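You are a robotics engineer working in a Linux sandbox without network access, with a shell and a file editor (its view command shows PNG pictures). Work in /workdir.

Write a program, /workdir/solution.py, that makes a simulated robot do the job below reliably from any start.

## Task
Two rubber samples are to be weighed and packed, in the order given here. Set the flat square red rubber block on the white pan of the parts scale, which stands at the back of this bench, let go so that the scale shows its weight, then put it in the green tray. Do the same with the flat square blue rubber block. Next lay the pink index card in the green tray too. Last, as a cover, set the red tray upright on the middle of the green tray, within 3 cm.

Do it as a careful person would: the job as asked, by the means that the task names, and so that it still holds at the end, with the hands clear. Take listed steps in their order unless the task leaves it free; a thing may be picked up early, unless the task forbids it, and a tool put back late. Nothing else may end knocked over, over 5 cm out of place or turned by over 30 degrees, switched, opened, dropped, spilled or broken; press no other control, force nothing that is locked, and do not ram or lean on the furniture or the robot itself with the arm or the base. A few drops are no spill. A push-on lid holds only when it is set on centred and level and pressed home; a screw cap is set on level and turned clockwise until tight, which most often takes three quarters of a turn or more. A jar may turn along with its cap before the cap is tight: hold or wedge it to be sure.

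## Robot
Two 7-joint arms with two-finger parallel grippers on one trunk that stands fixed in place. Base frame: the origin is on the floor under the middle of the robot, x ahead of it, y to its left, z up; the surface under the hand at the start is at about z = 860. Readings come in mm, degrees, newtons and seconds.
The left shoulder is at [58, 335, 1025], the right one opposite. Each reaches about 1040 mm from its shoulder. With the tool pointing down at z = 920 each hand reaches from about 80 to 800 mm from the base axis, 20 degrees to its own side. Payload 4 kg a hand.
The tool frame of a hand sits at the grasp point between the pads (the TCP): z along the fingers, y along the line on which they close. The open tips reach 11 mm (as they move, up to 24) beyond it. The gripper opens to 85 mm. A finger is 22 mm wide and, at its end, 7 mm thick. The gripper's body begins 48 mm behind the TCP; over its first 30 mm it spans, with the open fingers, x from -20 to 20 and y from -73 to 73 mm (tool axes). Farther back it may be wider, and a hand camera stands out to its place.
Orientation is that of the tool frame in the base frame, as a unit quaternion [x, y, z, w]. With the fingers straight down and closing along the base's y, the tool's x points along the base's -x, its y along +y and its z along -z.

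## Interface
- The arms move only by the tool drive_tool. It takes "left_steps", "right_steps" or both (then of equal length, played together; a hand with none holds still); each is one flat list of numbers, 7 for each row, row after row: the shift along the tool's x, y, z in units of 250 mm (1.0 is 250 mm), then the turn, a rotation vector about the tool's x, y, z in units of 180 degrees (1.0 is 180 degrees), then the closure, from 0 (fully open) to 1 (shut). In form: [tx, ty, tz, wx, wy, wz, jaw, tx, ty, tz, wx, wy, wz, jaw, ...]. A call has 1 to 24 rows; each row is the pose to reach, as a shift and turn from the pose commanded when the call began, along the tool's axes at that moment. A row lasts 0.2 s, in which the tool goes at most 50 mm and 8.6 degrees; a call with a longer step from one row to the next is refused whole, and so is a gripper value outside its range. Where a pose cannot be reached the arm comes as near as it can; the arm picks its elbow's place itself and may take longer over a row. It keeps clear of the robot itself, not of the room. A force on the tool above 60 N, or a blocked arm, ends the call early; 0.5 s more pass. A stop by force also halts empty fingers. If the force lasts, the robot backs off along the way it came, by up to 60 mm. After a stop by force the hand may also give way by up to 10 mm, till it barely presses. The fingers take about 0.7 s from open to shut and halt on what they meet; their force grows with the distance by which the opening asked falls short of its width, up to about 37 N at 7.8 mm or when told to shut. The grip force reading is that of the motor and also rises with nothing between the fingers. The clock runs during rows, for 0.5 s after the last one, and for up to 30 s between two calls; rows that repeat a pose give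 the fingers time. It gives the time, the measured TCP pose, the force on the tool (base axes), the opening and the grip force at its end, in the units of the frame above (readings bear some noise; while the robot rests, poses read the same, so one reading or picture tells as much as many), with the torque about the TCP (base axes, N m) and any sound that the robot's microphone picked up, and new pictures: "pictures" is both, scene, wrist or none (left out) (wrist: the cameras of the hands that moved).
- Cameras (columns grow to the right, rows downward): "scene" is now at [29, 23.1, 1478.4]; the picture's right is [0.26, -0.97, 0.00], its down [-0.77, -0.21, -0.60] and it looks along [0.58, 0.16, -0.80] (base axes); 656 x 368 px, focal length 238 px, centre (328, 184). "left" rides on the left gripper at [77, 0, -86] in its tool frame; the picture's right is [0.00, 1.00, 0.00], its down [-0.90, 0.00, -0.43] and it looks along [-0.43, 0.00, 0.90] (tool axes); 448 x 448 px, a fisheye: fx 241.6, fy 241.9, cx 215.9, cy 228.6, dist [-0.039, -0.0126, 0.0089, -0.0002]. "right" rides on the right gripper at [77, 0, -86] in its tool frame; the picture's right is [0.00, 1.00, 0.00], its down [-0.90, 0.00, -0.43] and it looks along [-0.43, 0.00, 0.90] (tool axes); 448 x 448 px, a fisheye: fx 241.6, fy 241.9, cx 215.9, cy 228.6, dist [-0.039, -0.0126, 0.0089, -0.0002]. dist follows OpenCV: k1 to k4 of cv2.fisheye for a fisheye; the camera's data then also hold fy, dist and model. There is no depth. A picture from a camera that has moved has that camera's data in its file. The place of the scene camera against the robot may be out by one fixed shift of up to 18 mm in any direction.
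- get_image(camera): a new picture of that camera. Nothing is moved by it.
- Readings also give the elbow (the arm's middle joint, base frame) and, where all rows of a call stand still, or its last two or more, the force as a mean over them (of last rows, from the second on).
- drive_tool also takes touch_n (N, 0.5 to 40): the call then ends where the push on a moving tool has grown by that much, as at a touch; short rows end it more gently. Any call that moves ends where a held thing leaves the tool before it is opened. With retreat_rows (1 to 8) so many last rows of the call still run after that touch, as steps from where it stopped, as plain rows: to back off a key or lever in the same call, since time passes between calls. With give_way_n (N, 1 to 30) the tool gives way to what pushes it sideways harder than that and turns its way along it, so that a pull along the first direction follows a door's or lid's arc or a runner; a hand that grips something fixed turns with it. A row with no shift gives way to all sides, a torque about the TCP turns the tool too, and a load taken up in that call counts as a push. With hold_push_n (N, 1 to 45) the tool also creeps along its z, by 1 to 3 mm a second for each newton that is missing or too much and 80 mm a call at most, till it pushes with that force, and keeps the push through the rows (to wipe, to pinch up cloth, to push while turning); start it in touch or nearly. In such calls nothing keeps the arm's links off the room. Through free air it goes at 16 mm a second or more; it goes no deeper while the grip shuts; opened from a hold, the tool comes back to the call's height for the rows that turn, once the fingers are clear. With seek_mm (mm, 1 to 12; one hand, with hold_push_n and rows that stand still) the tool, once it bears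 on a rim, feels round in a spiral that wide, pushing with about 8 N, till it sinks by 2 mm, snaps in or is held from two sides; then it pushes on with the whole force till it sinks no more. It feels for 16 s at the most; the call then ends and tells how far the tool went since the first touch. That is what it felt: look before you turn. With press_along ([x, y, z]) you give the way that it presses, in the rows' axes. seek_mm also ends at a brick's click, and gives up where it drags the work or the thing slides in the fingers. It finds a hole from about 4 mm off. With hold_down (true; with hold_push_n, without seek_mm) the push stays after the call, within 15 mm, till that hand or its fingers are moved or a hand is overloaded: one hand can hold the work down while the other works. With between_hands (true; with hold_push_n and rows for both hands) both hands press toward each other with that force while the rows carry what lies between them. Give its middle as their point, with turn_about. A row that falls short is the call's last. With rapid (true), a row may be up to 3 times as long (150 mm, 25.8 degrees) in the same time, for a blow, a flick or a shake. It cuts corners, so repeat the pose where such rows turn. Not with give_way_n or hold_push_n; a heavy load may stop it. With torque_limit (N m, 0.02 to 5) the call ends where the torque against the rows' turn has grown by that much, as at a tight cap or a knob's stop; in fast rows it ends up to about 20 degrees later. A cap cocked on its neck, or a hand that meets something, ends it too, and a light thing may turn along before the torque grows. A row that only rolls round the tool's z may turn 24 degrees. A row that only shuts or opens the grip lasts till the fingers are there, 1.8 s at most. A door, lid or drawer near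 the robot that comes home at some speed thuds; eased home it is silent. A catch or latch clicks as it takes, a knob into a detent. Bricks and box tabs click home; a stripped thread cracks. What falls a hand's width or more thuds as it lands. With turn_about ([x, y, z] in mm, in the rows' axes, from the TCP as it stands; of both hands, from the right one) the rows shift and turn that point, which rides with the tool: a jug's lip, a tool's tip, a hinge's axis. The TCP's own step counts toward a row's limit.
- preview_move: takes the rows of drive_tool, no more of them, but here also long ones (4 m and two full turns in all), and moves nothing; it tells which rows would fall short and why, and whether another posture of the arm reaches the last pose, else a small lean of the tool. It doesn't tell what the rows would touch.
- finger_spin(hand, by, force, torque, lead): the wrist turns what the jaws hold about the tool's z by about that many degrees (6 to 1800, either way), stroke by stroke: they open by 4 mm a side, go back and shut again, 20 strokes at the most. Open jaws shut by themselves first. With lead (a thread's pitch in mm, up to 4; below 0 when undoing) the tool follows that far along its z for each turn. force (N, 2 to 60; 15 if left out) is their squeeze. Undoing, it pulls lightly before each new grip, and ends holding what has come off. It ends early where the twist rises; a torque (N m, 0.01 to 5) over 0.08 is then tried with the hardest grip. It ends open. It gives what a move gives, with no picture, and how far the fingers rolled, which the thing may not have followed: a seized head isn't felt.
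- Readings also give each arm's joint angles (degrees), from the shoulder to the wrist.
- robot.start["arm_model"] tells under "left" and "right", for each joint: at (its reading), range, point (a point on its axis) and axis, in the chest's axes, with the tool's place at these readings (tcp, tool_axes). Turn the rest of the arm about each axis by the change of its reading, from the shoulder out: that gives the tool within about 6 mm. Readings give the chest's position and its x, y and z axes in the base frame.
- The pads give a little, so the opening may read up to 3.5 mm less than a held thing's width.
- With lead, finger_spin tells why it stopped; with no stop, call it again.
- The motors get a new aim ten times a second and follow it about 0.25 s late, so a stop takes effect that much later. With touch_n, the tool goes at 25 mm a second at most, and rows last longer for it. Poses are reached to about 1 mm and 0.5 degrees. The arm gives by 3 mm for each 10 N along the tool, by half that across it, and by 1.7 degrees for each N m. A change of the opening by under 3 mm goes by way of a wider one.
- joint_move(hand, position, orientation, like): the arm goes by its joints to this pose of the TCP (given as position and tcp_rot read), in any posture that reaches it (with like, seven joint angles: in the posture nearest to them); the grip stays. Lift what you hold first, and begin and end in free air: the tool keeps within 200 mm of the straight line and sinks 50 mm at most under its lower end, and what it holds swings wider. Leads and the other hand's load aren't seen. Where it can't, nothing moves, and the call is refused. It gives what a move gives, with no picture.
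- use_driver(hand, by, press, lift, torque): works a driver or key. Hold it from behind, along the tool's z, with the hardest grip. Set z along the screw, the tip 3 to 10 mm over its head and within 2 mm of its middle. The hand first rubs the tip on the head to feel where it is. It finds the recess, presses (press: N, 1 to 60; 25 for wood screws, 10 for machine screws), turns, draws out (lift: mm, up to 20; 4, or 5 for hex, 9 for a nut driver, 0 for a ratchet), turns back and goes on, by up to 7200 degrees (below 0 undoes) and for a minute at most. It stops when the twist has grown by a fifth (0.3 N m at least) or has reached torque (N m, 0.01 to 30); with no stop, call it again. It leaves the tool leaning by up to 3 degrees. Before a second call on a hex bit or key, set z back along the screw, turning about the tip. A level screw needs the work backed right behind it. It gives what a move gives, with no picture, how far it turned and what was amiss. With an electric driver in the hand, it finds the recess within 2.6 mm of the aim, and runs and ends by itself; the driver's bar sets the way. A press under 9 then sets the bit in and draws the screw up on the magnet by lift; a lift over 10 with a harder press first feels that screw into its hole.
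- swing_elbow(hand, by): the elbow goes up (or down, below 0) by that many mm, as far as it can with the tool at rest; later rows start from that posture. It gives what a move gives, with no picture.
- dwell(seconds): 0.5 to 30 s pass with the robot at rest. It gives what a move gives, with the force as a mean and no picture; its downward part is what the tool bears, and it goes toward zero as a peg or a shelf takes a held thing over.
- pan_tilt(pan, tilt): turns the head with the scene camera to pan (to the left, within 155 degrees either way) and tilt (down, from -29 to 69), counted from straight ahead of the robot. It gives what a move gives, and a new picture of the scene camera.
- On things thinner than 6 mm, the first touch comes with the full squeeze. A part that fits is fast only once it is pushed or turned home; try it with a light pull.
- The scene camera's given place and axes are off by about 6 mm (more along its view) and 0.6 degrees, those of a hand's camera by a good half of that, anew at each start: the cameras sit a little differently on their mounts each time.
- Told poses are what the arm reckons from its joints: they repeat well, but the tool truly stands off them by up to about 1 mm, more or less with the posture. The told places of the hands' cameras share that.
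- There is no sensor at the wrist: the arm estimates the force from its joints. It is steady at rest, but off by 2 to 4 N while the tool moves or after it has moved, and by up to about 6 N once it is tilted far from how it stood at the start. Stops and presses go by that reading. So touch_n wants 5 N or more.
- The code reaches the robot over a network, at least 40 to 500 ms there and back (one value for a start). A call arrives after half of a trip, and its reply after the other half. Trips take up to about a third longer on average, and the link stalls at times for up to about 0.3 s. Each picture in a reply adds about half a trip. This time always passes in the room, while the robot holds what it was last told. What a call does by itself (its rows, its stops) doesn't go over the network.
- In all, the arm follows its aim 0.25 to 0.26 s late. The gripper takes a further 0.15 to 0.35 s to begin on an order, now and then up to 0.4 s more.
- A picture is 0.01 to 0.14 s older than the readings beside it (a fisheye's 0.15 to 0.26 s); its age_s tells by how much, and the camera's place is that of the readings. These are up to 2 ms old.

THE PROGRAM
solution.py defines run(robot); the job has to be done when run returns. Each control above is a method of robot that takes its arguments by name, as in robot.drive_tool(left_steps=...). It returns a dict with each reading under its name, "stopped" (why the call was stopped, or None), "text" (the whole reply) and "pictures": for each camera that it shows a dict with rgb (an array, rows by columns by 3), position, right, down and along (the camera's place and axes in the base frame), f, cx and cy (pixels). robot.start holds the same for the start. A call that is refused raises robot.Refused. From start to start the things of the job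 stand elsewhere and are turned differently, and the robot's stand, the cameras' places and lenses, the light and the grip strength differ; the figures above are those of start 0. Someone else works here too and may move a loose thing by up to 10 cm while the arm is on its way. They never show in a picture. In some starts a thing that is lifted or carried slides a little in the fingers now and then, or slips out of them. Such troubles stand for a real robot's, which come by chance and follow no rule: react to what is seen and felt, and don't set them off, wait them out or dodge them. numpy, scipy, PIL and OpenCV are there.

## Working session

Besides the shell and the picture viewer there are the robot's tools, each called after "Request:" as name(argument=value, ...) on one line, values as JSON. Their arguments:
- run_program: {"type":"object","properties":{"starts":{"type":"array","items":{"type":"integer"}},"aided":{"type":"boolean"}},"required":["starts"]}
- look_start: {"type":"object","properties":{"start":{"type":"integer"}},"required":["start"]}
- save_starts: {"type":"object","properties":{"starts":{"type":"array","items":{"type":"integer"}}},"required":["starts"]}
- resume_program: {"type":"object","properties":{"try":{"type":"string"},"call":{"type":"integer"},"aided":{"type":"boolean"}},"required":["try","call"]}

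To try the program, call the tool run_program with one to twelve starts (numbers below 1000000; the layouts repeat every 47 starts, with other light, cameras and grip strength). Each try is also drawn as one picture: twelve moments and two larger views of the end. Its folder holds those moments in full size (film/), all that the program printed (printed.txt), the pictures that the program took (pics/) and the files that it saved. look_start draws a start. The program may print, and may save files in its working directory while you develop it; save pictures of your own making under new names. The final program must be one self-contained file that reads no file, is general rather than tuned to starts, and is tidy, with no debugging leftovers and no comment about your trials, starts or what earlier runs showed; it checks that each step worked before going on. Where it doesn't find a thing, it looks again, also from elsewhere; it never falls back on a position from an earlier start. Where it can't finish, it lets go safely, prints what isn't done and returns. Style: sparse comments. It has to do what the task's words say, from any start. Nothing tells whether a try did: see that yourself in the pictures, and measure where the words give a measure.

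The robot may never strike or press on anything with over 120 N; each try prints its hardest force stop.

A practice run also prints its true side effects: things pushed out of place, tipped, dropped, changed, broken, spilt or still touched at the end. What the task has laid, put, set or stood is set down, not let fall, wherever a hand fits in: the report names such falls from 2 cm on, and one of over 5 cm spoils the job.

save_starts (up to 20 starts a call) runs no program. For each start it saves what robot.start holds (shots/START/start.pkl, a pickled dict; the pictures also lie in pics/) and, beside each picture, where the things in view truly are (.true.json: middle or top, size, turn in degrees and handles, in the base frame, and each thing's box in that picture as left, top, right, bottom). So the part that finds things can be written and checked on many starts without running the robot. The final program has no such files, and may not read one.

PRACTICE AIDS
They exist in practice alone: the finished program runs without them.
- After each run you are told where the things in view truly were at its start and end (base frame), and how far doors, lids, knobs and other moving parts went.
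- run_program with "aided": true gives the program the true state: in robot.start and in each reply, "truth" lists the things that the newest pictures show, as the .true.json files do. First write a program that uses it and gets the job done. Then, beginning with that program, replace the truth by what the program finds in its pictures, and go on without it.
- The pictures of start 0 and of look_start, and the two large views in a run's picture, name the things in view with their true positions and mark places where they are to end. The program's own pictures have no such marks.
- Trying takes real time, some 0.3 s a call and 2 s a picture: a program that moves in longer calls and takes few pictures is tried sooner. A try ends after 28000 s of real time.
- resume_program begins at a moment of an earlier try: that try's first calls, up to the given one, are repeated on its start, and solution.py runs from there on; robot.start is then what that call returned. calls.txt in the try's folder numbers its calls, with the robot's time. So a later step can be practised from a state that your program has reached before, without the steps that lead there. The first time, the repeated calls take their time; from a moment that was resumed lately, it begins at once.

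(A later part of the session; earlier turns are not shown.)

```bash
cd /workdir && ls && ls dev && wc -l dev/p*.py && cat build.sh && cat dev/p0_head.py dev/p1_see.py
```

```text
__pycache__
build.sh
dev
dev.txt
dev_backup_1
joints.txt
pics
runs
shots
solution.py
start0
base.py
col.py
debug.py
e1.py
e2.py
ed.py
exp_card.py
exp_chaos.py
exp_drag.py
exp_drop.py
exp_expo.py
exp_joint.py
exp_near.py
exp_resume.py
fallback_019.py
lib.py
m.png
mont.py
p0_head.py
p1_see.py
p2_search.py
p3_arm.py
p4_plan.py
p5_job.py
resume.sh
sc0.png
sc1.png
sc2.png
sc3.png
sum.sh
t1.py
t10.py
t11.py
t12.py
t13.py
t14.py
t15.py
t16.py
t17.py
t2.py
t20.py
t21.py
t22.py
t23.py
t24.py
t3.py
t4.py
t5.py
t6.py
t7.py
t8.py
t9.py
tab.py
  131 dev/p0_head.py
  461 dev/p1_see.py
  120 dev/p2_search.py
  125 dev/p3_arm.py
  309 dev/p4_plan.py
  641 dev/p5_job.py
 1787 total
#!/bin/sh
cd /workdir
cat dev/p[0-9]_*.py > solution.py
[ "$1" = dev ] && cat dev/debug.py >> solution.py
python3 -m py_compile solution.py
"""Weighs two rubber blocks, packs them and an index card in the green tray, and covers it with the red tray.

Lengths are mm, angles degrees, and poses 4 x 4 matrices in the base frame. The left hand does the work.
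"""
import collections
import contextlib
import functools
import itertools
import math

import cv2
import numpy as np
from scipy import ndimage
from scipy.spatial.transform import Rotation

BENCH = 860.0
SHOULDER = np.array([60.0, 335.0, 1025.0])
WRIST_TO_TCP = 309.5
NEAREST, FARTHEST = 250.0, 728.0
FULL_OPENING = 85.0
WALL = 4.0
UP = np.array([0.0, 0.0, 1.0])


class Setback(Exception):
    """A step went wrong in a way that a fresh look and another attempt may cure."""


# ---------------------------------------------------------------- geometry

def pose(position=(0, 0, 0), yaw=0.0, turn=None):
    T = np.eye(4)
    T[:3, :3] = Rotation.from_rotvec((0, 0, yaw) if turn is None else turn, degrees=True).as_matrix()
    T[:3, 3] = position
    return T


def shifted(T, by):
    T = T.copy()
    T[..., :3, 3] += by
    return T


def apply(T, points):
    return points @ np.swapaxes(T[..., :3, :3], -1, -2) + (T[:3, 3] if T.ndim == 2 else T[..., None, :3, 3])


def inverse(T):
    return np.linalg.inv(T)


def norm(v):
    return np.linalg.norm(v, axis=-1)


def yaw_of(T):
    return np.degrees(np.arctan2(T[..., 1, 0], T[..., 0, 0]))


def tilt_of(T):
    return np.degrees(np.arccos(np.clip(np.abs(T[..., 2, 2]), 0, 1)))


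def upward(across):
    """The direction nearest to straight up that is square to the given one."""
    up = UP - across[2] * across
    return up / norm(up)


def wrap(angle, period=360.0):
    return (angle + period / 2) % period - period / 2


def difference(A, B):
    """Distance and angle between two poses."""
    return norm(A[:3, 3] - B[:3, 3]), math.degrees(Rotation.from_matrix(A[:3, :3].T @ B[:3, :3]).magnitude())


def leaning(lean):
    """The rotation that swings a downward axis by |lean| toward the horizontal direction of lean."""
    lean = np.asarray(lean, float)
    axis = np.stack([lean[..., 1], -lean[..., 0], np.zeros(lean.shape[:-1])], -1)
    return Rotation.from_rotvec(axis.reshape(-1, 3), degrees=True).as_matrix().reshape(lean.shape[:-1] + (3, 3))


def tool_pose(q):
    """Tool pose from (x, y, z, heading, lean x, lean y); at heading 0 the camera is on the robot's side."""
    q = np.asarray(q, float)
    c, s = np.cos(np.radians(q[..., 3])), np.sin(np.radians(q[..., 3]))
    T = np.zeros(q.shape[:-1] + (4, 4))
    T[..., 0, 0], T[..., 0, 1], T[..., 1, 0], T[..., 1, 1], T[..., 2, 2], T[..., 3, 3] = -c, -s, -s, c, -1, 1
    T[..., :3, :3] = leaning(q[..., 4:]) @ T[..., :3, :3]
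    T[..., :3, 3] = q[..., :3]
    return T


def wrist_offset(T):
    return T[..., :3, 3] - WRIST_TO_TCP * T[..., :3, 2] - SHOULDER


def azimuth(T):
    offset = wrist_offset(T)
    return np.degrees(np.arctan2(offset[..., 1], offset[..., 0]))


def tool_coordinates(T, near=None):
    """Inverse of tool_pose. The heading is the one within the last joint's travel, or the one nearest to near."""
    z = T[..., :3, 2]
    flat = np.maximum(norm(z[..., :2]), 1e-9)
    lean = z[..., :2] * (np.degrees(np.arctan2(flat, -z[..., 2])) / flat)[..., None]
    level = leaning(-lean) @ T[..., :3, :3]
    near = azimuth(T) + 180 if near is None else near
    heading = near + wrap(yaw_of(level) + 180 - near)
    return np.concatenate([T[..., :3, 3], np.asarray(heading)[..., None], lean], -1)


def within_reach(T, farthest=FARTHEST):
    """The poses, leant outward about the TCP just as far as the arm needs to reach them."""
    T = np.array(T)
    stack = T.reshape(-1, 4, 4)
    for _ in range(30):
        offset = wrist_offset(stack)
        excess = norm(offset) - farthest
        over = (excess > 0) & (tilt_of(stack) < 64)
        if not over.any():
            break
        lean = offset[over, :2] * (np.minimum(excess[over] / 5.5 + 0.1, 5) / norm(offset[over, :2]))[:, None]
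        stack[over, :3, :3] = leaning(lean) @ stack[over, :3, :3]
    return T


# ---------------------------------------------------------------- shapes

def box_corners(low, high):
    return np.array(list(itertools.product(*zip(low, high))), float)


def box_points(low, high, spacing):
    """Points spread over the surface of a box."""
    axes = [np.linspace(a, b, 1 + math.ceil((b - a) / spacing)) for a, b in zip(low, high)]
    points = np.stack(np.meshgrid(*axes), -1).reshape(-1, 3)
    return points[(np.isclose(points, low) | np.isclose(points, high)).any(1)]


def box_distance(points, low, high):
    beyond = np.maximum(np.asarray(low) - points, points - np.asarray(high))
    return norm(np.maximum(beyond, 0)) + np.minimum(beyond.max(-1), 0)


def tip_reach(opening):
    """How far the fingertips stand out beyond the TCP."""
    return math.sqrt(57.15 ** 2 - (opening / 2 - 5) ** 2) - 32.1


def finger_boxes(opening):
    """Boxes round one finger and its linkage, in the tool's frame."""
    y, z = opening / 2, tip_reach(opening)
    return [((-11, y, z - 14), (11, y + 7.5, z)),
            ((-11, y, z - 26), (11, y + 11, z - 14)),
            ((-13, y, z - 38), (13, y + 16, z - 26)),
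            ((-18, y * 0.8, z - 60), (18, y + 31, z - 38)),
            ((-20, 0, -100), (20, 62 + y / 4, z - 60))]


def hand_boxes(opening):
    finger = finger_boxes(opening)
    mirrored = [((a[0], -b[1], a[2]), (b[0], -a[1], b[2])) for a, b in finger]
    palm, camera, wrist = ((-36, -40, -150), (36, 40, -66)), ((35, -24, -130), (102, 24, -68)), \
        ((-47, -47, -300), (82, 47, -150))
    return finger + mirrored + [palm, camera, wrist]


class Thing:
    """A box-shaped part of the job. Its frame sits in the middle of its underside, x along its length."""

    def __init__(self, name, colour, size, corner=0.0, wall=0.0):
        self.name, self.colour, self.size, self.wall = name, colour, np.array(size, float), wall
        self.low, self.high = self.size * (-0.5, -0.5, 0), self.size * (0.5, 0.5, 1)
        self.middle = self.size * (0, 0, 0.5)
        self.period = 90.0 if size[0] == size[1] else 180.0
        angles = np.radians(np.arange(4)[:, None] * 90 + (np.array([0, 45, 90]) if corner else 45)).ravel()
        signs = np.repeat([[1, 1], [-1, 1], [-1, -1], [1, -1]], len(angles) // 4, 0)
        ring = signs * (self.high[:2] - corner) + corner * np.column_stack([np.cos(angles), np.sin(angles)])
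        foot = 3.5 if size[2] > 5 else 0  # the lowest part of a side is lost in its own shadow
        self.vertices = np.array([[x, y, z] for z in (foot, size[2]) for x, y in ring])
        self.points = box_points(self.low, self.high, 16)
        self.pose = self.last_spot = None
        self.views = []  # the views in which a search found it
        self.fell, self.nudges = False, 0

    @property
    def level(self):
        return self.pose[2, 2] > 0.999

    @property
    def foot(self):
        points = apply(self.pose, self.points)
        return points[points[:, 2] < points[:, 2].min() + 3].mean(0)

    def flipped(self, T):
        return T @ pose(self.size * UP, turn=(180, 0, 0))

    def lies_within(self, frame, half_size):
        return (np.abs(apply(inverse(frame) @ self.pose, self.vertices)[:, :2]) < half_size).all()

    def contains(self, point):
        return self.pose is not None and (np.abs(apply(inverse(self.pose), point)[:2]) < self.high[:2]).all()

    def distance(self, points):
        local = apply(inverse(self.pose), points)
        distance = box_distance(local, self.low, self.high)
        if self.wall:
            hollow = box_distance(local, self.low + self.wall, self.high + (-self.wall, -self.wall, 500))
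            distance = np.maximum(distance, -hollow)
        return distance


# ---------------------------------------------------------------- seeing

HUES = {"red": (-18, 16, 0.24), "blue": (200, 240, 0.26), "green": (95, 175, 0.14), "yellow": (44, 78, 0.12)}
GLARE = 228  # the bench's brightness from which on pale things begin to burn out
CHANNEL_MIXES = {"red": (1, -0.5, -0.5), "blue": (-0.7, -0.3, 1), "green": (-0.6, 1, -0.4), "pink": (0.9, -1, 0.7)}


def small_motion(x):
    return pose(x[:3], turn=x[3:])


class View:
    """A picture and its camera. Colours are scaled so that the bench is (1, 1, 1)."""

    def __init__(self, picture, correction, tool=None, opening=FULL_OPENING):
        self.picture, self.correction = picture, correction
        self.told = np.eye(4)
        self.told[:3] = np.column_stack([picture[k] for k in ("right", "down", "along", "position")])
        self.told[:3, :3] = Rotation.from_matrix(self.told[:3, :3]).as_matrix()
        self.focal = np.array([picture["f"], picture.get("fy", picture["f"])])
        self.centre = np.array([picture["cx"], picture["cy"]])
        self.distortion = picture.get("dist")
        self.raw = np.asarray(picture["rgb"], np.float32)
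        self.shape = self.raw.shape[:2]
        self.blocked = self.blind_parts(tool, opening)
        self.white = self.bench_colour()
        self.glaring = self.white[1] > GLARE
        self.image = self.raw / self.white
        self.hsv = cv2.cvtColor(cv2.GaussianBlur(self.image, (0, 0), 0.8), cv2.COLOR_RGB2HSV)
        self.masks = {}

    @property
    def camera(self):
        return self.told @ small_motion(self.correction)

    def project(self, points, camera=None):
        camera = self.camera if camera is None else camera
        local = (points - camera[:3, 3]) @ camera[:3, :3]
        off_axis = np.maximum(norm(local[..., :2]), 1e-9)
        angle = np.minimum(np.arctan2(off_axis, local[..., 2]), 1.45)
        radius = np.tan(angle) if self.distortion is None else self.distort(angle)
        return local[..., :2] * (radius / off_axis)[..., None] * self.focal + self.centre

    def distort(self, angle):
        return angle * (1 + sum(k * angle ** (2 * i + 2) for i, k in enumerate(self.distortion)))

    def on_plane(self, pixels, height):
        """Where the rays through the pixels meet a level plane."""
        offset = (np.asarray(pixels, float) - self.centre) / self.focal
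        radius = np.maximum(norm(offset), 1e-9)
        angles = np.linspace(0, 1.45, 300)
        angle = np.arctan(radius) if self.distortion is None else np.interp(radius, self.distort(angles), angles)
        rays = np.concatenate([offset * (np.sin(angle) / radius)[..., None], np.cos(angle)[..., None]], -1)
        camera = self.camera
        rays = rays @ camera[:3, :3].T
        return camera[:3, 3] + rays * ((height - camera[2, 3]) / np.minimum(rays[..., 2], -0.02))[..., None]

    def sample(self, layer, pixels, outside=0, smooth=False):
        return ndimage.map_coordinates(layer, [pixels[..., 1], pixels[..., 0]], order=int(smooth), cval=outside)

    def pixels_per_mm(self, point):
        return self.focal[0] / norm(point - self.camera[:3, 3])

    def silhouette(self, points):
        mask = np.zeros(self.shape, np.uint8)
        cv2.fillConvexPoly(mask, cv2.convexHull(self.project(points).round().astype(np.int32)), 1)
        return mask > 0

    def blind_parts(self, tool, opening):
        blocked = np.zeros(self.shape, bool)
        if self.distortion is not None:
            blocked |= ndimage.binary_opening(self.raw.max(2) < 14, iterations=3)
        if tool is not None and self.distortion is None:
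            for box in hand_boxes(opening):
                blocked |= self.silhouette(apply(tool, box_corners(*box)))
        elif tool is not None:
            hand, window = np.zeros((2, *self.shape), bool)
            for low, high in hand_boxes(opening)[:-2]:
                cuts = np.linspace(low[1], high[1], 5)
                for a, b in zip(cuts, cuts[1:]):
                    part = hand if a * b or high[2] < -62 or opening < 60 else window
                    part |= self.silhouette(apply(tool, box_corners((low[0], a, low[2]), (high[0], b, high[2]))))
            smooth = cv2.GaussianBlur(self.raw, (0, 0), 1)
            black = (self.raw.max(2) < 75) & (smooth[..., 1] < 1.15 * smooth[..., ::2].max(2) + 4)
            black = ndimage.binary_closing(ndimage.binary_opening(black), iterations=3)
            blocked |= ndimage.binary_erosion(hand, iterations=8, border_value=1)
            blocked |= ndimage.binary_dilation(hand | window, iterations=10) & black
        return ndimage.binary_dilation(blocked, iterations=3)

    def hide(self, thing, T):
        """Marks what a held thing covers as blind."""
        covered = np.zeros(self.shape, np.uint8)
        cv2.fillPoly(covered, [outline(self, thing, T)[1].round().astype(np.int32)], 1)
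        self.blocked |= ndimage.binary_dilation(covered, iterations=4)
        self.masks = {}

    def hide_arm(self, joints):
        for a, b in zip(joints, joints[1:]):
            for point in np.linspace(a, b, 10):
                self.blocked |= self.silhouette(point + box_corners((-42,) * 3, (42,) * 3))

    def washes_out(self, thing):
        return self.glaring and thing.colour == "pink"

    def bench_colour(self):
        pixels = np.stack(np.meshgrid(np.arange(0, self.shape[1], 3), np.arange(0, self.shape[0], 3)), -1)
        spots, colours = self.on_plane(pixels, BENCH), self.raw[::3, ::3]
        grey = (np.ptp(colours, axis=-1) < 0.22 * colours.max(-1)) & (colours.max(-1) > 70) & ~self.blocked[::3, ::3]
        near = grey & (np.abs(spots[..., 0] - 650) < 450) & (np.abs(spots[..., 1] - 70) < 230)
        colours = colours[near if near.sum() > 300 else grey]
        if len(colours) < 50:
            return np.full(3, 200, np.float32)
        brightness = colours.sum(1)
        colours = colours[brightness > 0.72 * np.percentile(brightness, 75)]
        greenish = colours[:, 1] / colours.sum(1)
        return np.median(colours[greenish >= np.percentile(greenish, 35)], 0).astype(np.float32)

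    def mask(self, colour):
        if colour not in self.masks:
            hue, saturation, value = np.moveaxis(self.hsv, 2, 0)
            if colour == "pink":
                red, green, blue = np.moveaxis(cv2.GaussianBlur(self.image, (0, 0), 1.0), 2, 0)
                magenta = (np.minimum(red, blue) - green > 0.022) & (value > 0.85)
                glaring = (np.maximum(red, blue) - green > 0.04) & (green > 1.0) & (self.raw.max(2) > 245) \
                    & (blue - green > -0.03)
                mask = (magenta | glaring) & (saturation < 0.34)
            else:
                lowest, highest, least = HUES[colour]
                mask = ((hue - lowest) % 360 < highest - lowest) & (saturation > least) & (saturation * value > 0.04)
            self.masks[colour] = (mask & ~self.blocked).astype(np.uint8)
        return self.masks[colour]

    def share_without(self, thing):
        """How much of the place where a thing should show is seen to lack its colour."""
        coloured = ndimage.binary_dilation(self.mask(thing.colour), iterations=2)
        return self.sample(~self.blocked & ~coloured, self.project(apply(thing.pose, thing.points))).mean()

    def blobs(self, colour, least_pixels=8):
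        mask = self.mask(colour)
        if colour == "pink":
            mask = cv2.morphologyEx(mask, cv2.MORPH_OPEN, np.ones((3, 3), np.uint8))
        mask = cv2.morphologyEx(mask, cv2.MORPH_CLOSE, np.ones((3, 3), np.uint8))
        contours, _ = cv2.findContours(mask, cv2.RETR_EXTERNAL, cv2.CHAIN_APPROX_NONE)
        return [c[:, 0].astype(float) for c in contours if cv2.contourArea(c) >= least_pixels]


def outline(view, thing, T):
    """Points on the thing's silhouette (in its own frame), their pixels, and outward normals in the picture."""
    origin, corners = view.camera[:3, 3], apply(T, thing.vertices)
    ahead = ((corners - origin) / norm(corners - origin)[:, None]).mean(0)
    across = np.linalg.svd(ahead[None])[2][1:]
    flat = (corners - origin) @ across.T / np.maximum((corners - origin) @ ahead, 1)[:, None]
    first = cv2.convexHull((flat * 1000).astype(np.float32), returnPoints=False)[:, 0]
    second = np.roll(first, -1)
    lengths = norm(view.project(corners[first]) - view.project(corners[second]))
    ends = np.concatenate([[0], np.cumsum(lengths + 1e-6)])
    count = int(np.clip(ends[-1] / 2, 24, 160))
    along = (np.arange(count) + 0.5) / count * ends[-1]
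    edge = np.searchsorted(ends, along) - 1
    direction = thing.vertices[second[edge]] - thing.vertices[first[edge]]
    points = thing.vertices[first[edge]] + direction * ((along - ends[edge]) / np.diff(ends)[edge])[:, None]
    pixels = view.project(apply(T, points))
    tangents = view.project(apply(T, points + 0.01 * direction)) - pixels
    normals = tangents[:, ::-1] * (1, -1) / np.maximum(norm(tangents), 1e-9)[:, None]
    normals *= np.sign(((pixels - pixels.mean(0)) * normals).sum())
    return points, pixels, normals


class Edges:
    """Where the border of the thing's colour really runs, near its silhouette at the pose T."""

    def __init__(self, view, thing, T, span):
        points, pixels, normals = outline(view, thing, T)
        scale = view.pixels_per_mm(T[:3, 3])
        reach = max(2.5, span * scale)
        steps = np.arange(-round(2 * reach) - 6, round(2 * reach) + 7) / 2
        lines = pixels[:, None] + steps[:, None] * normals[:, None]
        inside = view.sample(view.mask(thing.colour), lines) > 0
        blocked = view.sample(view.blocked.astype(np.uint8), lines, outside=1) > 0
        profile = view.sample(view.image @ np.float32(CHANNEL_MIXES[thing.colour]), lines, smooth=True)
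        fall = -ndimage.gaussian_filter1d(profile, 1.5, axis=1, order=1)
        border = (inside[:, :-12] | inside[:, 2:-10]) & ~inside[:, 12:] & ~blocked[:, 12:] & ~blocked[:, :-12]
        score = border * fall[:, 6:-6] * np.exp(-0.5 * (steps[6:-6] / reach) ** 2)
        row, at = np.arange(len(points)), score.argmax(1) + 6
        before, peak, after = fall[row, at - 1], fall[row, at], fall[row, at + 1]
        offset = steps[at] + np.clip((after - before) / np.maximum(4 * (2 * peak - before - after), 1e-6), -0.5, 0.5)
        found = score.max(1) > 0.004
        middle = len(steps) // 2
        self.view, self.total = view, len(points)
        self.visible = (~blocked[:, middle - 6:middle + 7].any(1) | found).sum()
        self.tolerance = 0.9 + 0.7 * scale
        self.points, self.normals = points[found], normals[found]
        self.pixels = (pixels + offset[:, None] * normals)[found]
        self.weights = np.where(self.points[:, 2] > thing.size[2] - 2.5, 1, 0.45)

    def errors(self, T, camera=None):
        offsets = self.view.project(apply(T, self.points), camera) - self.pixels
        return (offsets * self.normals).sum(1) * self.weights


def solve(errors, x, sigma, width, rounds=4):
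    """Robust least squares with a zero-mean prior of spread sigma. Returns the solution and its spread."""
    x, free = np.array(x, float), np.flatnonzero(sigma)
    prior, steps = np.diag(1 / np.asarray(sigma, float)[free] ** 2), 0.01 * np.eye(len(x))[free]
    for _ in range(rounds):
        e = errors(x)
        J = np.column_stack([(errors(x + step) - e) / 0.01 for step in steps])
        weighted = J.T / (1 + (e / width) ** 2) / width ** 2
        covariance = np.linalg.inv(weighted @ J + prior)
        x[free] -= covariance @ (weighted @ e + prior @ x[free])
    spread = np.zeros(len(x))
    spread[free] = np.sqrt(np.diag(covariance))
    return x, spread


FLAT = (60, 60, 0, 0, 0, 40)


class Sighting:
    """The thing's model fitted to the views, from a guess; sigma is its freedom along and about the pivot's axes."""

    def __init__(self, views, thing, guess, sigma=FLAT, spans=(25, 12, 5, 3), pivot=None):
        pivot = pose(apply(guess, thing.middle)) if pivot is None else pivot
        local = inverse(pivot) @ guess

        def placed(x):
            return pivot @ small_motion(x) @ local

        x = np.zeros(6)
        for span in spans:
            self.edges = [Edges(view, thing, placed(x), span) for view in views]
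            width = max(0.8, span * views[-1].pixels_per_mm(pivot[:3, 3]) / 4)
            x, self.spread = solve(lambda x: np.concatenate([e.errors(placed(x)) for e in self.edges]), x, sigma, width)
        self.pose = placed(x)
        agreeing = sum((np.abs(e.errors(self.pose)) < e.tolerance).sum() for e in self.edges)
        visible = sum(e.visible for e in self.edges)
        self.support = agreeing / max(visible, 1)
        self.coverage = agreeing / sum(e.total for e in self.edges)
        self.score = self.support * self.coverage
        self.uncertainty = max(self.spread[:3].max(), math.radians(self.spread[3:].max()) * thing.size[0] / 2)

    def good(self, uncertainty=2.5, coverage=0.5):
        return self.support > 0.72 and self.coverage > coverage and self.uncertainty < uncertainty


def in_work_area(point):
    return 120 < point[0] < 1120 and -480 < point[1] < 420


def sightings(view, thing, height=BENCH):
    """Fits of the thing, lying flat at that height, to each blob of its colour; the best comes first."""
    found = []
    for contour in view.blobs(thing.colour):
        spots = view.on_plane(contour, height + thing.size[2] * 0.6)
        (x, y), sides, yaw = cv2.minAreaRect(spots[:, :2].astype(np.float32))
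        if not in_work_area((x, y)) or not 0.25 < np.prod(sides) / np.prod(thing.size[:2]) < 3.5:
            continue
        fits = [Sighting([view], thing, pose((x, y, height), yaw + turn))
                for turn in np.arange(0, thing.period, 45)]
        found.append(max(fits, key=lambda s: s.score))
    return sorted(found, key=lambda s: -s.score)


def calibrate(correction, seen):
    """The correction of a camera's mount that makes its (view, thing, pose) sightings agree best."""
    things = list(dict.fromkeys(thing for _, thing, _ in seen))
    centres = {t: np.median([T[:3, 3] for _, thing, T in seen if thing is t], 0) for t in things}
    seen = [(view, thing, T) for view, thing, T in seen if norm(T[:3, 3] - centres[thing]) < 16]
    if len(seen) < 4:
        return correction
    base = {thing: T for _, thing, T in seen}
    edges = [(thing, Edges(view, thing, T @ pose(yaw=turns * thing.period), 3)) for view, thing, T in seen
             for turns in [round(float(yaw_of(base[thing]) - yaw_of(T)) / thing.period)]]

    def errors(x):
        mount = small_motion(x[:6])
        poses = {thing: shifted(T @ pose(yaw=turn), (dx, dy, 0))
                 for (thing, T), (dx, dy, turn) in zip(base.items(), x[6:].reshape(-1, 3))}
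        return np.concatenate([e.errors(poses[thing], e.view.told @ mount) for thing, e in edges])

    x = np.concatenate([correction, np.zeros(3 * len(base))])
    for width in 6, 2, 0.8:
        x, _ = solve(errors, x, [2, 2, 2, 0.25, 0.25, 0.25] + [50, 50, 30] * len(base), width)
    return x[:6]


def align(views, things):
    """Corrects the mount of the views' camera so that things whose poses are known fall on their outlines."""
    correction = views[0].correction
    for span in (30, 15, 8, 5) if things else ():
        edges = [(thing, Edges(view, thing, thing.pose, span)) for view in views for thing in things]
        correction[:], _ = solve(
            lambda x: np.concatenate([e.errors(thing.pose, e.view.told @ small_motion(x)) for thing, e in edges]),
            correction, (12, 12, 12, 0.6, 0.6, 0.6), max(0.6, span / 12))


PAN_TOP, PAN_HALF = BENCH + 38, 83.0
BUTTON_HEIGHT, BUTTON_PITCH, TARE_TO_PAN = BENCH + 60, 53.0, (179.5, -64.5)
SCALE_BOXES = [((-90, -90, -38), (90, 90, 0)), ((-275, 50, -38), (-85, 90, 42)),
               ((-275, 10, -38), (-85, 50, 68)), ((-275, -90, -38), (-85, 10, 112))]


def find_pan(view):
    """Pose of the scale's pan from the row of controls beside it: blue button, yellow button, red switch."""
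    def spots(colour, height, widest):
        for contour in view.blobs(colour, 3):
            outline_on_panel = view.on_plane(contour, height)[:, :2].astype(np.float32)
            centre, radius = cv2.minEnclosingCircle(outline_on_panel)
            if 4 < radius < widest and in_work_area(centre):
                moments = cv2.moments(outline_on_panel)
                yield np.array([moments["m10"], moments["m01"]]) / moments["m00"]

    switches = list(spots("red", BUTTON_HEIGHT + 6, 24))
    for hold, tare in itertools.product(spots("blue", BUTTON_HEIGHT, 16), spots("yellow", BUTTON_HEIGHT, 16)):
        row = tare - hold
        if abs(norm(row) - BUTTON_PITCH) < 7 and any(norm(tare + row - s) < 18 for s in switches):
            return pose((*tare, PAN_TOP), math.degrees(math.atan2(row[1], row[0]))) @ pose((*TARE_TO_PAN, 0))
    return None


class Clutter:
    """Heights of whatever stands on the bench: space is free where views saw bare bench behind it."""

    CELL = 8.0
    CORNER = np.array([80.0, -520.0])
    EDGE_YS = np.arange(120, 500, 2.0)

    def __init__(self):
        xs, self.ys = (np.arange(n) * self.CELL + start for n, start in zip((135, 130), self.CORNER))
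        self.voxels = np.stack(np.meshgrid(xs, self.ys, BENCH + np.arange(5, 130, 10.0), indexing="ij"), -1)
        self.seen, self.bare = np.zeros((2, *self.voxels.shape[:3]), int)
        self.cleared = np.zeros(self.voxels.shape[:2], bool)
        self.edge_votes = np.zeros(len(self.EDGE_YS) - 1)

    @staticmethod
    def bare_pixels(view):
        slope = np.hypot(*np.gradient(np.log(cv2.GaussianBlur(view.image.mean(2), (0, 0), 1.1) + 0.05)))
        hue, saturation, value = np.moveaxis(view.hsv, 2, 0)
        stain = (hue > 44) & (hue < 70) & (value > 0.9)
        plain = (slope < 0.022) & ((saturation < 0.16) & (value > 0.62) & (value < 1.17) | stain) & ~view.blocked
        labels, count = ndimage.label(ndimage.binary_erosion(plain, iterations=3))
        rows, columns = np.nonzero(labels)
        distances = norm(view.on_plane(np.column_stack([columns, rows]), BENCH) - view.camera[:3, 3])
        areas = np.bincount(labels[rows, columns], (distances / view.focal[0]) ** 2, count + 1)
        return ndimage.binary_dilation((areas > 7000)[labels], iterations=4) & plain

    def add(self, view):
        pixels = view.project(self.voxels)
        self.bare += view.sample(self.bare_pixels(view), pixels)
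        self.seen += view.sample(~view.blocked & (view.hsv[..., 1] < 0.16) & (view.hsv[..., 2] > 0.85), pixels)

    def add_edge(self, view):
        """Collects evidence for where the light bench gives way to the darker floor on the left."""
        strip = np.stack(np.meshgrid(np.arange(280, 900, 8.0), self.EDGE_YS, [BENCH], indexing="ij"), -1)[:, :, 0]
        pixels = view.project(strip)
        usable = view.sample(~view.blocked & (view.hsv[..., 1] < 0.16), pixels) & (strip[..., 1] > view.camera[1, 3])
        falls = -np.diff(view.sample(view.hsv[..., 2], pixels, smooth=True), axis=1)
        self.edge_votes += (np.clip(falls, -0.1, 0.1) * (usable[:, 1:] & usable[:, :-1])).sum(0)

    @property
    def left_edge(self):
        return self.EDGE_YS[ndimage.gaussian_filter1d(self.edge_votes, 1).argmax()] + 1

    def heights(self):
        solid = self.bare <= 0.3 * self.seen
        footing = solid[:, :, 0] & solid[:, :, 1] & ~self.cleared & (self.ys < self.left_edge - 30)
        footing = ndimage.binary_opening(footing, np.ones((3, 3)))
        columns = ndimage.grey_closing(solid.astype(np.uint8), size=(1, 1, 3))
        return BENCH + ndimage.grey_opening(np.cumprod(columns, 2).sum(2) * 10.0 * footing, size=(2, 2))

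    def cells(self, points):
        cells = np.round((points[..., :2] - self.CORNER) / self.CELL).astype(int)
        return tuple(np.moveaxis(np.clip(cells, 0, np.array(self.cleared.shape) - 1), -1, 0))
```

```bash
cd /workdir && cat dev/p2_search.py dev/p3_arm.py
```

```text
# ---------------------------------------------------------------- things that lie anyhow

BOX_SIGNS = box_corners((-1, -1, -1), (1, 1, 1))
BOX_EDGES = np.array([(a, b) for a, b in itertools.combinations(range(8), 2) if b - a in (1, 2, 4) and not a & (b - a)])
EDGE_FACES = BOX_SIGNS[BOX_EDGES].mean(1)


class Chart:
    """A view redrawn from above at 1 px per mm round a spot, with the strength of its edges in each direction."""

    HALF, DIRECTIONS = 170, 12

    def __init__(self, view, thing, spot, lookalikes=()):
        self.thing, self.eye = thing, view.camera[:3, 3]
        self.origin = np.array([spot[0] - self.HALF, spot[1] - self.HALF, BENCH + 20])
        span = np.arange(2 * self.HALF + 1)
        pixels = view.project(self.origin + np.stack(np.meshgrid(span, span, [0]), -1)[:, :, 0]).astype(np.float32)
        self.blind = view.sample(view.blocked.astype(np.uint8), pixels, outside=1) > 0
        self.colour = ndimage.binary_dilation(view.sample(view.mask(thing.colour), pixels) > 0, iterations=2)
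        image = cv2.GaussianBlur(np.log(cv2.remap(view.image, pixels, None, cv2.INTER_LINEAR) + 0.15), (0, 0), 0.8)
        gy, gx = np.gradient(image, axis=(0, 1))
        known = self.blind.astype(np.uint8)
        for other in lookalikes:
            for low, high in (other.low, other.high), (other.low + other.wall, other.high - (other.wall, other.wall, 0)):
                for a, b in self.project(apply(other.pose, box_corners(low, high)))[BOX_EDGES].round().astype(int):
                    cv2.line(known, tuple(a.tolist()), tuple(b.tolist()), 1, 5)
        self.layers = []
        for angle in np.arange(self.DIRECTIONS) * np.pi / self.DIRECTIONS:
            across = norm(gy * math.cos(angle) - gx * math.sin(angle))
            along = norm(gx * math.cos(angle) + gy * math.sin(angle))
            sharp = np.maximum(across - along - 0.7 * cv2.GaussianBlur(across, (0, 0), 3), 0)
            self.layers.append(np.where(known, 0.15, sharp / (sharp + 0.03)).astype(np.float32))
        self.soften(0)

    def soften(self, slack):
        disc = cv2.getStructuringElement(cv2.MORPH_ELLIPSE, (2 * int(slack) + 1,) * 2)
        self.strength = np.array([cv2.GaussianBlur(cv2.dilate(layer, disc), (0, 0), 0.5 + slack * 0.7)
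                                  for layer in self.layers])

    def project(self, points):
        rays = points - self.eye
        scale = (self.origin[2] - self.eye[2]) / np.minimum(rays[..., 2:], -1)
        return self.eye[:2] - self.origin[:2] + rays[..., :2] * scale

    def index(self, spots):
        spots = np.clip(spots + 0.5, 0, 2 * self.HALF).astype(int)
        return spots[..., 1], spots[..., 0]

    def scores(self, middles, turns):
        """For each pose: how strong the visible edges are, times how well the colour fills the shape."""
        half = self.thing.size / 2
        corners = self.project(middles[:, None] + (BOX_SIGNS * half) @ np.swapaxes(turns, 1, 2))
        eye = np.einsum("ni,nij->nj", self.eye - middles, turns)
        facing = (eye[:, None] * EDGE_FACES > half).sum(-1)
        start, run = corners[:, BOX_EDGES[:, 0]], np.diff(corners[:, BOX_EDGES], axis=2)[:, :, 0]
        spots = start[:, :, None] + run[:, :, None] * np.linspace(0.1, 0.9, 5)[:, None]
        direction = np.round(np.arctan2(run[..., 1], run[..., 0]) * self.DIRECTIONS / np.pi).astype(int)
        weights = np.array([0, 1, 0.4, 0])[facing] * norm(run)
        strength = self.strength[(direction[..., None] % self.DIRECTIONS, *self.index(spots))].mean(-1)
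        inner = self.index(0.75 * spots[:, :, ::2] + 0.25 * corners.mean(1)[:, None, None])
        fill = (self.colour | self.blind)[inner].mean((1, 2))
        return (strength * weights).sum(1) / (weights.sum(1) + 1e-6) * fill ** 2


def refine(charts, middles, turns, slacks, rng):
    """Lets the best of many poses climb toward better agreement with the charts. Returns the winner and its score."""
    thing = charts[0].thing
    for slack in slacks:
        for chart in charts:
            chart.soften(slack)
        scores = np.mean([np.concatenate([chart.scores(m, t) for m, t in zip(np.array_split(middles, 10),
                                                                          np.array_split(turns, 10))])
                          for chart in charts], 0)
        best = np.argsort(-scores)[:int(12 + 40 * slack)]
        middles, turns, scores = middles[best], turns[best], scores[best]
        count, tries = len(best), int(60 / (1 + slack))
        for _ in range(6):
            noise = rng.normal(size=(count * tries, 6)) * (0.4 + slack * 0.7) * rng.uniform(0.3, 1.5, (count * tries, 1))
            moved = np.repeat(middles, tries, 0) + noise[:, :3]
            turned = Rotation.from_rotvec(noise[:, 3:] * 2.5 / thing.size[0]).as_matrix() @ np.repeat(turns, tries, 0)
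            trial = np.mean([chart.scores(moved, turned) for chart in charts], 0)
            pick = trial.reshape(count, tries).argmax(1) + np.arange(count) * tries
            better = trial[pick] > scores
            middles[better], turns[better], scores[better] = moved[pick][better], turned[pick][better], trial[pick][better]
    T = np.eye(4)
    T[:3, :3] = turns[scores.argmax()]
    return shifted(T, middles[scores.argmax()] - T[:3, :3] @ thing.middle), scores.max()


def search(charts, floor, rng, count=50000):
    """The pose of a thing, resting anyhow on floor(points), that best fits the charts; and its score."""
    thing, first = charts[0].thing, charts[0]
    span = np.arange(50, 2 * Chart.HALF - 50, 3)
    cells = (first.origin + np.stack(np.meshgrid(span, span, np.arange(-20, 45, 5)), -1)).reshape(-1, 3)
    spots = [chart.index(chart.project(cells)) for chart in charts]
    coloured = np.array([chart.colour[at] for chart, at in zip(charts, spots)])
    cells = cells[(coloured | [chart.blind[at] for chart, at in zip(charts, spots)]).all(0) & (coloured.sum(0) > 1)]
    if len(cells) == 0:
        return None, 0.0
    steepest = 90 if thing.size[0] < 50 else 60
    pitch = np.clip(rng.uniform(-0.6, 1.4 if steepest == 90 else 1, count), 0, 1) * steepest
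    angles = np.column_stack([rng.uniform(0, 360, count), pitch, rng.integers(0, 4, count) * 90.0])
    angles[::4, 2] = rng.uniform(0, 360, len(angles[::4]))
    turns = Rotation.from_euler("ZXZ", angles, degrees=True).as_matrix()
    middles = cells[rng.integers(0, len(cells), count)] + rng.uniform(-1.5, 1.5, (count, 3))
    resting = floor(middles) + np.abs(turns[:, 2]) @ thing.size / 2
    middles[:, 2] = np.where(rng.random(count) < 0.7, resting, np.maximum(resting, middles[:, 2]))
    return refine(charts, middles, turns, (4, 2, 1, 0), rng)


def label_contrast(views, block, T):
    """How much paler the palest spot of the block's upper face is than the face, in the view that shows it best."""
    face = apply(T, box_points((-15, -15, block.size[2]), (15, 15, block.size[2] + 0.01), 1.5))
    contrasts = []
    for view in views:
        ray, pixels = view.camera[:3, 3] - face.mean(0), view.project(face)
        saturation = view.sample(view.hsv[..., 1], pixels, smooth=True)
        if ray @ T[:3, 2] > 0.3 * norm(ray) and not view.sample(view.blocked, pixels, outside=1).any():
            contrasts.append((ray @ T[:3, 2] / norm(ray) ** 2, 1 - np.percentile(saturation, 2) / np.median(saturation)))
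    return max(contrasts, default=(0, 0))
# ---------------------------------------------------------------- motion

def measured_pose(reply, side):
    T = np.eye(4)
    T[:3, :3] = Rotation.from_quat(reply[side + "_tcp_rot"]).as_matrix()
    T[:3, 3] = reply[side + "_position"]
    return T


def rows_for(origin, poses, closure):
    steps = inverse(origin) @ np.asarray(poses)
    turns = Rotation.from_matrix(steps[:, :3, :3]).as_rotvec(degrees=True)
    for previous, turn in zip(turns, turns[1:]):
        if norm(turn - previous) > 180:
            turn *= 1 - 360 / norm(turn)
    return np.column_stack([steps[:, :3, 3] / 250, turns / 180, np.full(len(steps), closure)]).ravel().tolist()


def interpolate(a, b, step, turn=6.0):
    """Poses from tool coordinates a (left out) to b, in steps of at most step mm and turn degrees."""
    count = max(1, math.ceil(max(norm(b[:3] - a[:3]) / step, norm(b[3:] - a[3:]) / turn)))
    while True:
        poses = within_reach(tool_pose(np.linspace(a, b, count + 1)), FARTHEST + 3)
        if max(difference(A, B)[1] for A, B in zip(poses, poses[1:])) < 8:
            return poses[1:]
        count += 1 + count // 3


class Arm:
    def __init__(self, robot):
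        self.robot = robot
        self.reply = robot.start
        self.closure = float(np.clip(1 - self.opening / FULL_OPENING, 0, 1))
        self.heading = azimuth(self.pose) + 180 - self.reply["left_joint angles"][6]

    @property
    def pose(self):
        return measured_pose(self.reply, "left")

    @property
    def coordinates(self):
        return tool_coordinates(self.pose, self.heading)

    @property
    def opening(self):
        return self.reply["left_opening"]

    @property
    def joints(self):
        return SHOULDER, np.array(self.reply["left_elbow"]), SHOULDER + wrist_offset(self.pose)

    @property
    def wound_up(self):
        angles = self.reply["left_joint angles"]
        return abs(angles[0] + azimuth(self.pose)) > 85 or abs(angles[2]) > 110 or abs(angles[4]) > 120

    def swing_to(self, goal):
        """Goes by the joints to tool coordinates in free air, and arrives with the elbow up and the shoulder unwound."""
        T = tool_pose(goal)
        like = [-azimuth(T), 10, 0, 90, 0, 80, azimuth(T) + 180 - goal[3]]
        try:
            self.reply = self.robot.joint_move(hand="left", position=goal[:3].tolist(), like=[float(a) for a in like],
                                               orientation=Rotation.from_matrix(T[:3, :3]).as_quat().tolist())
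        except self.robot.Refused:
            return False
        self.heading = goal[3]
        return True

    def drive(self, rows, **options):
        try:
            self.reply = self.robot.drive_tool(left_steps=rows, **options)
        except self.robot.Refused as refusal:
            raise Setback(f"a move was refused ({refusal})")
        return self.reply["stopped"]

    def path(self, waypoints, step, turn=6.0):
        """Poses from here through the waypoints, which are poses or tool coordinates."""
        stops = [self.coordinates] + [tool_coordinates(w) if w.ndim == 2 else w for w in waypoints]
        return np.concatenate([interpolate(a, b, step, turn) for a, b in zip(stops, stops[1:])])

    def move(self, *waypoints, step=40.0, turn=6.0, **options):
        """Goes through the waypoints; returns why the arm stopped on the way, or None."""
        poses = self.path(waypoints, step, turn)
        poses = np.concatenate([poses, poses[-1:], poses[-1:]])
        for part in np.array_split(poses, math.ceil(len(poses) / 20)):
            stopped = self.drive(rows_for(self.pose, part, self.closure), **options)
            self.heading = tool_coordinates(self.pose, self.heading)[3]
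            if stopped:
                return stopped
            distance, angle = difference(self.pose, part[-1])
            if distance > 8 or angle > 4:
                return "out of reach"
        return None

    def can_follow(self, *waypoints):
        poses = self.path(waypoints, 60.0, 12.0)
        poses = poses[np.unique(np.linspace(0, len(poses) - 1, 24).round().astype(int))]
        try:
            return "fall short" not in self.robot.preview_move(left_steps=rows_for(self.pose, poses, self.closure))["text"]
        except self.robot.Refused:
            return False

    def wait(self):
        return self.drive([0, 0, 0, 0, 0, 0, self.closure] * 3)

    def set_opening(self, width):
        self.closure = float(np.clip(1 - width / FULL_OPENING, 0, 1))
        for _ in range(3):
            if not self.wait():
                break

    def picture(self):
        """The hand camera's picture, taken once the arm has settled."""
        self.drive([0, 0, 0, 0, 0, 0, self.closure], pictures="wrist")
        pictures = self.reply.get("pictures") or {}
        return pictures["left"] if "left" in pictures else self.robot.get_image(camera="left")["pictures"]["left"]

    def park_right_hand(self):
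        start = tool_coordinates(measured_pose(self.reply, "right"), near=0.0)
        raised = np.array([start[0], start[1], max(start[2], 1150.0), start[3], 0, 0])
        for a, b in (start, raised), (raised, np.array([300.0, -580.0, 1200.0, -90.0, 0, 0])):
            poses = tool_pose(np.linspace(a, b, 2 + int(max(norm(b[:3] - a[:3]) / 30, norm(b[3:] - a[3:]) / 6))))
            self.reply = self.robot.drive_tool(right_steps=rows_for(poses[0], poses[1:25], 0.0))
```

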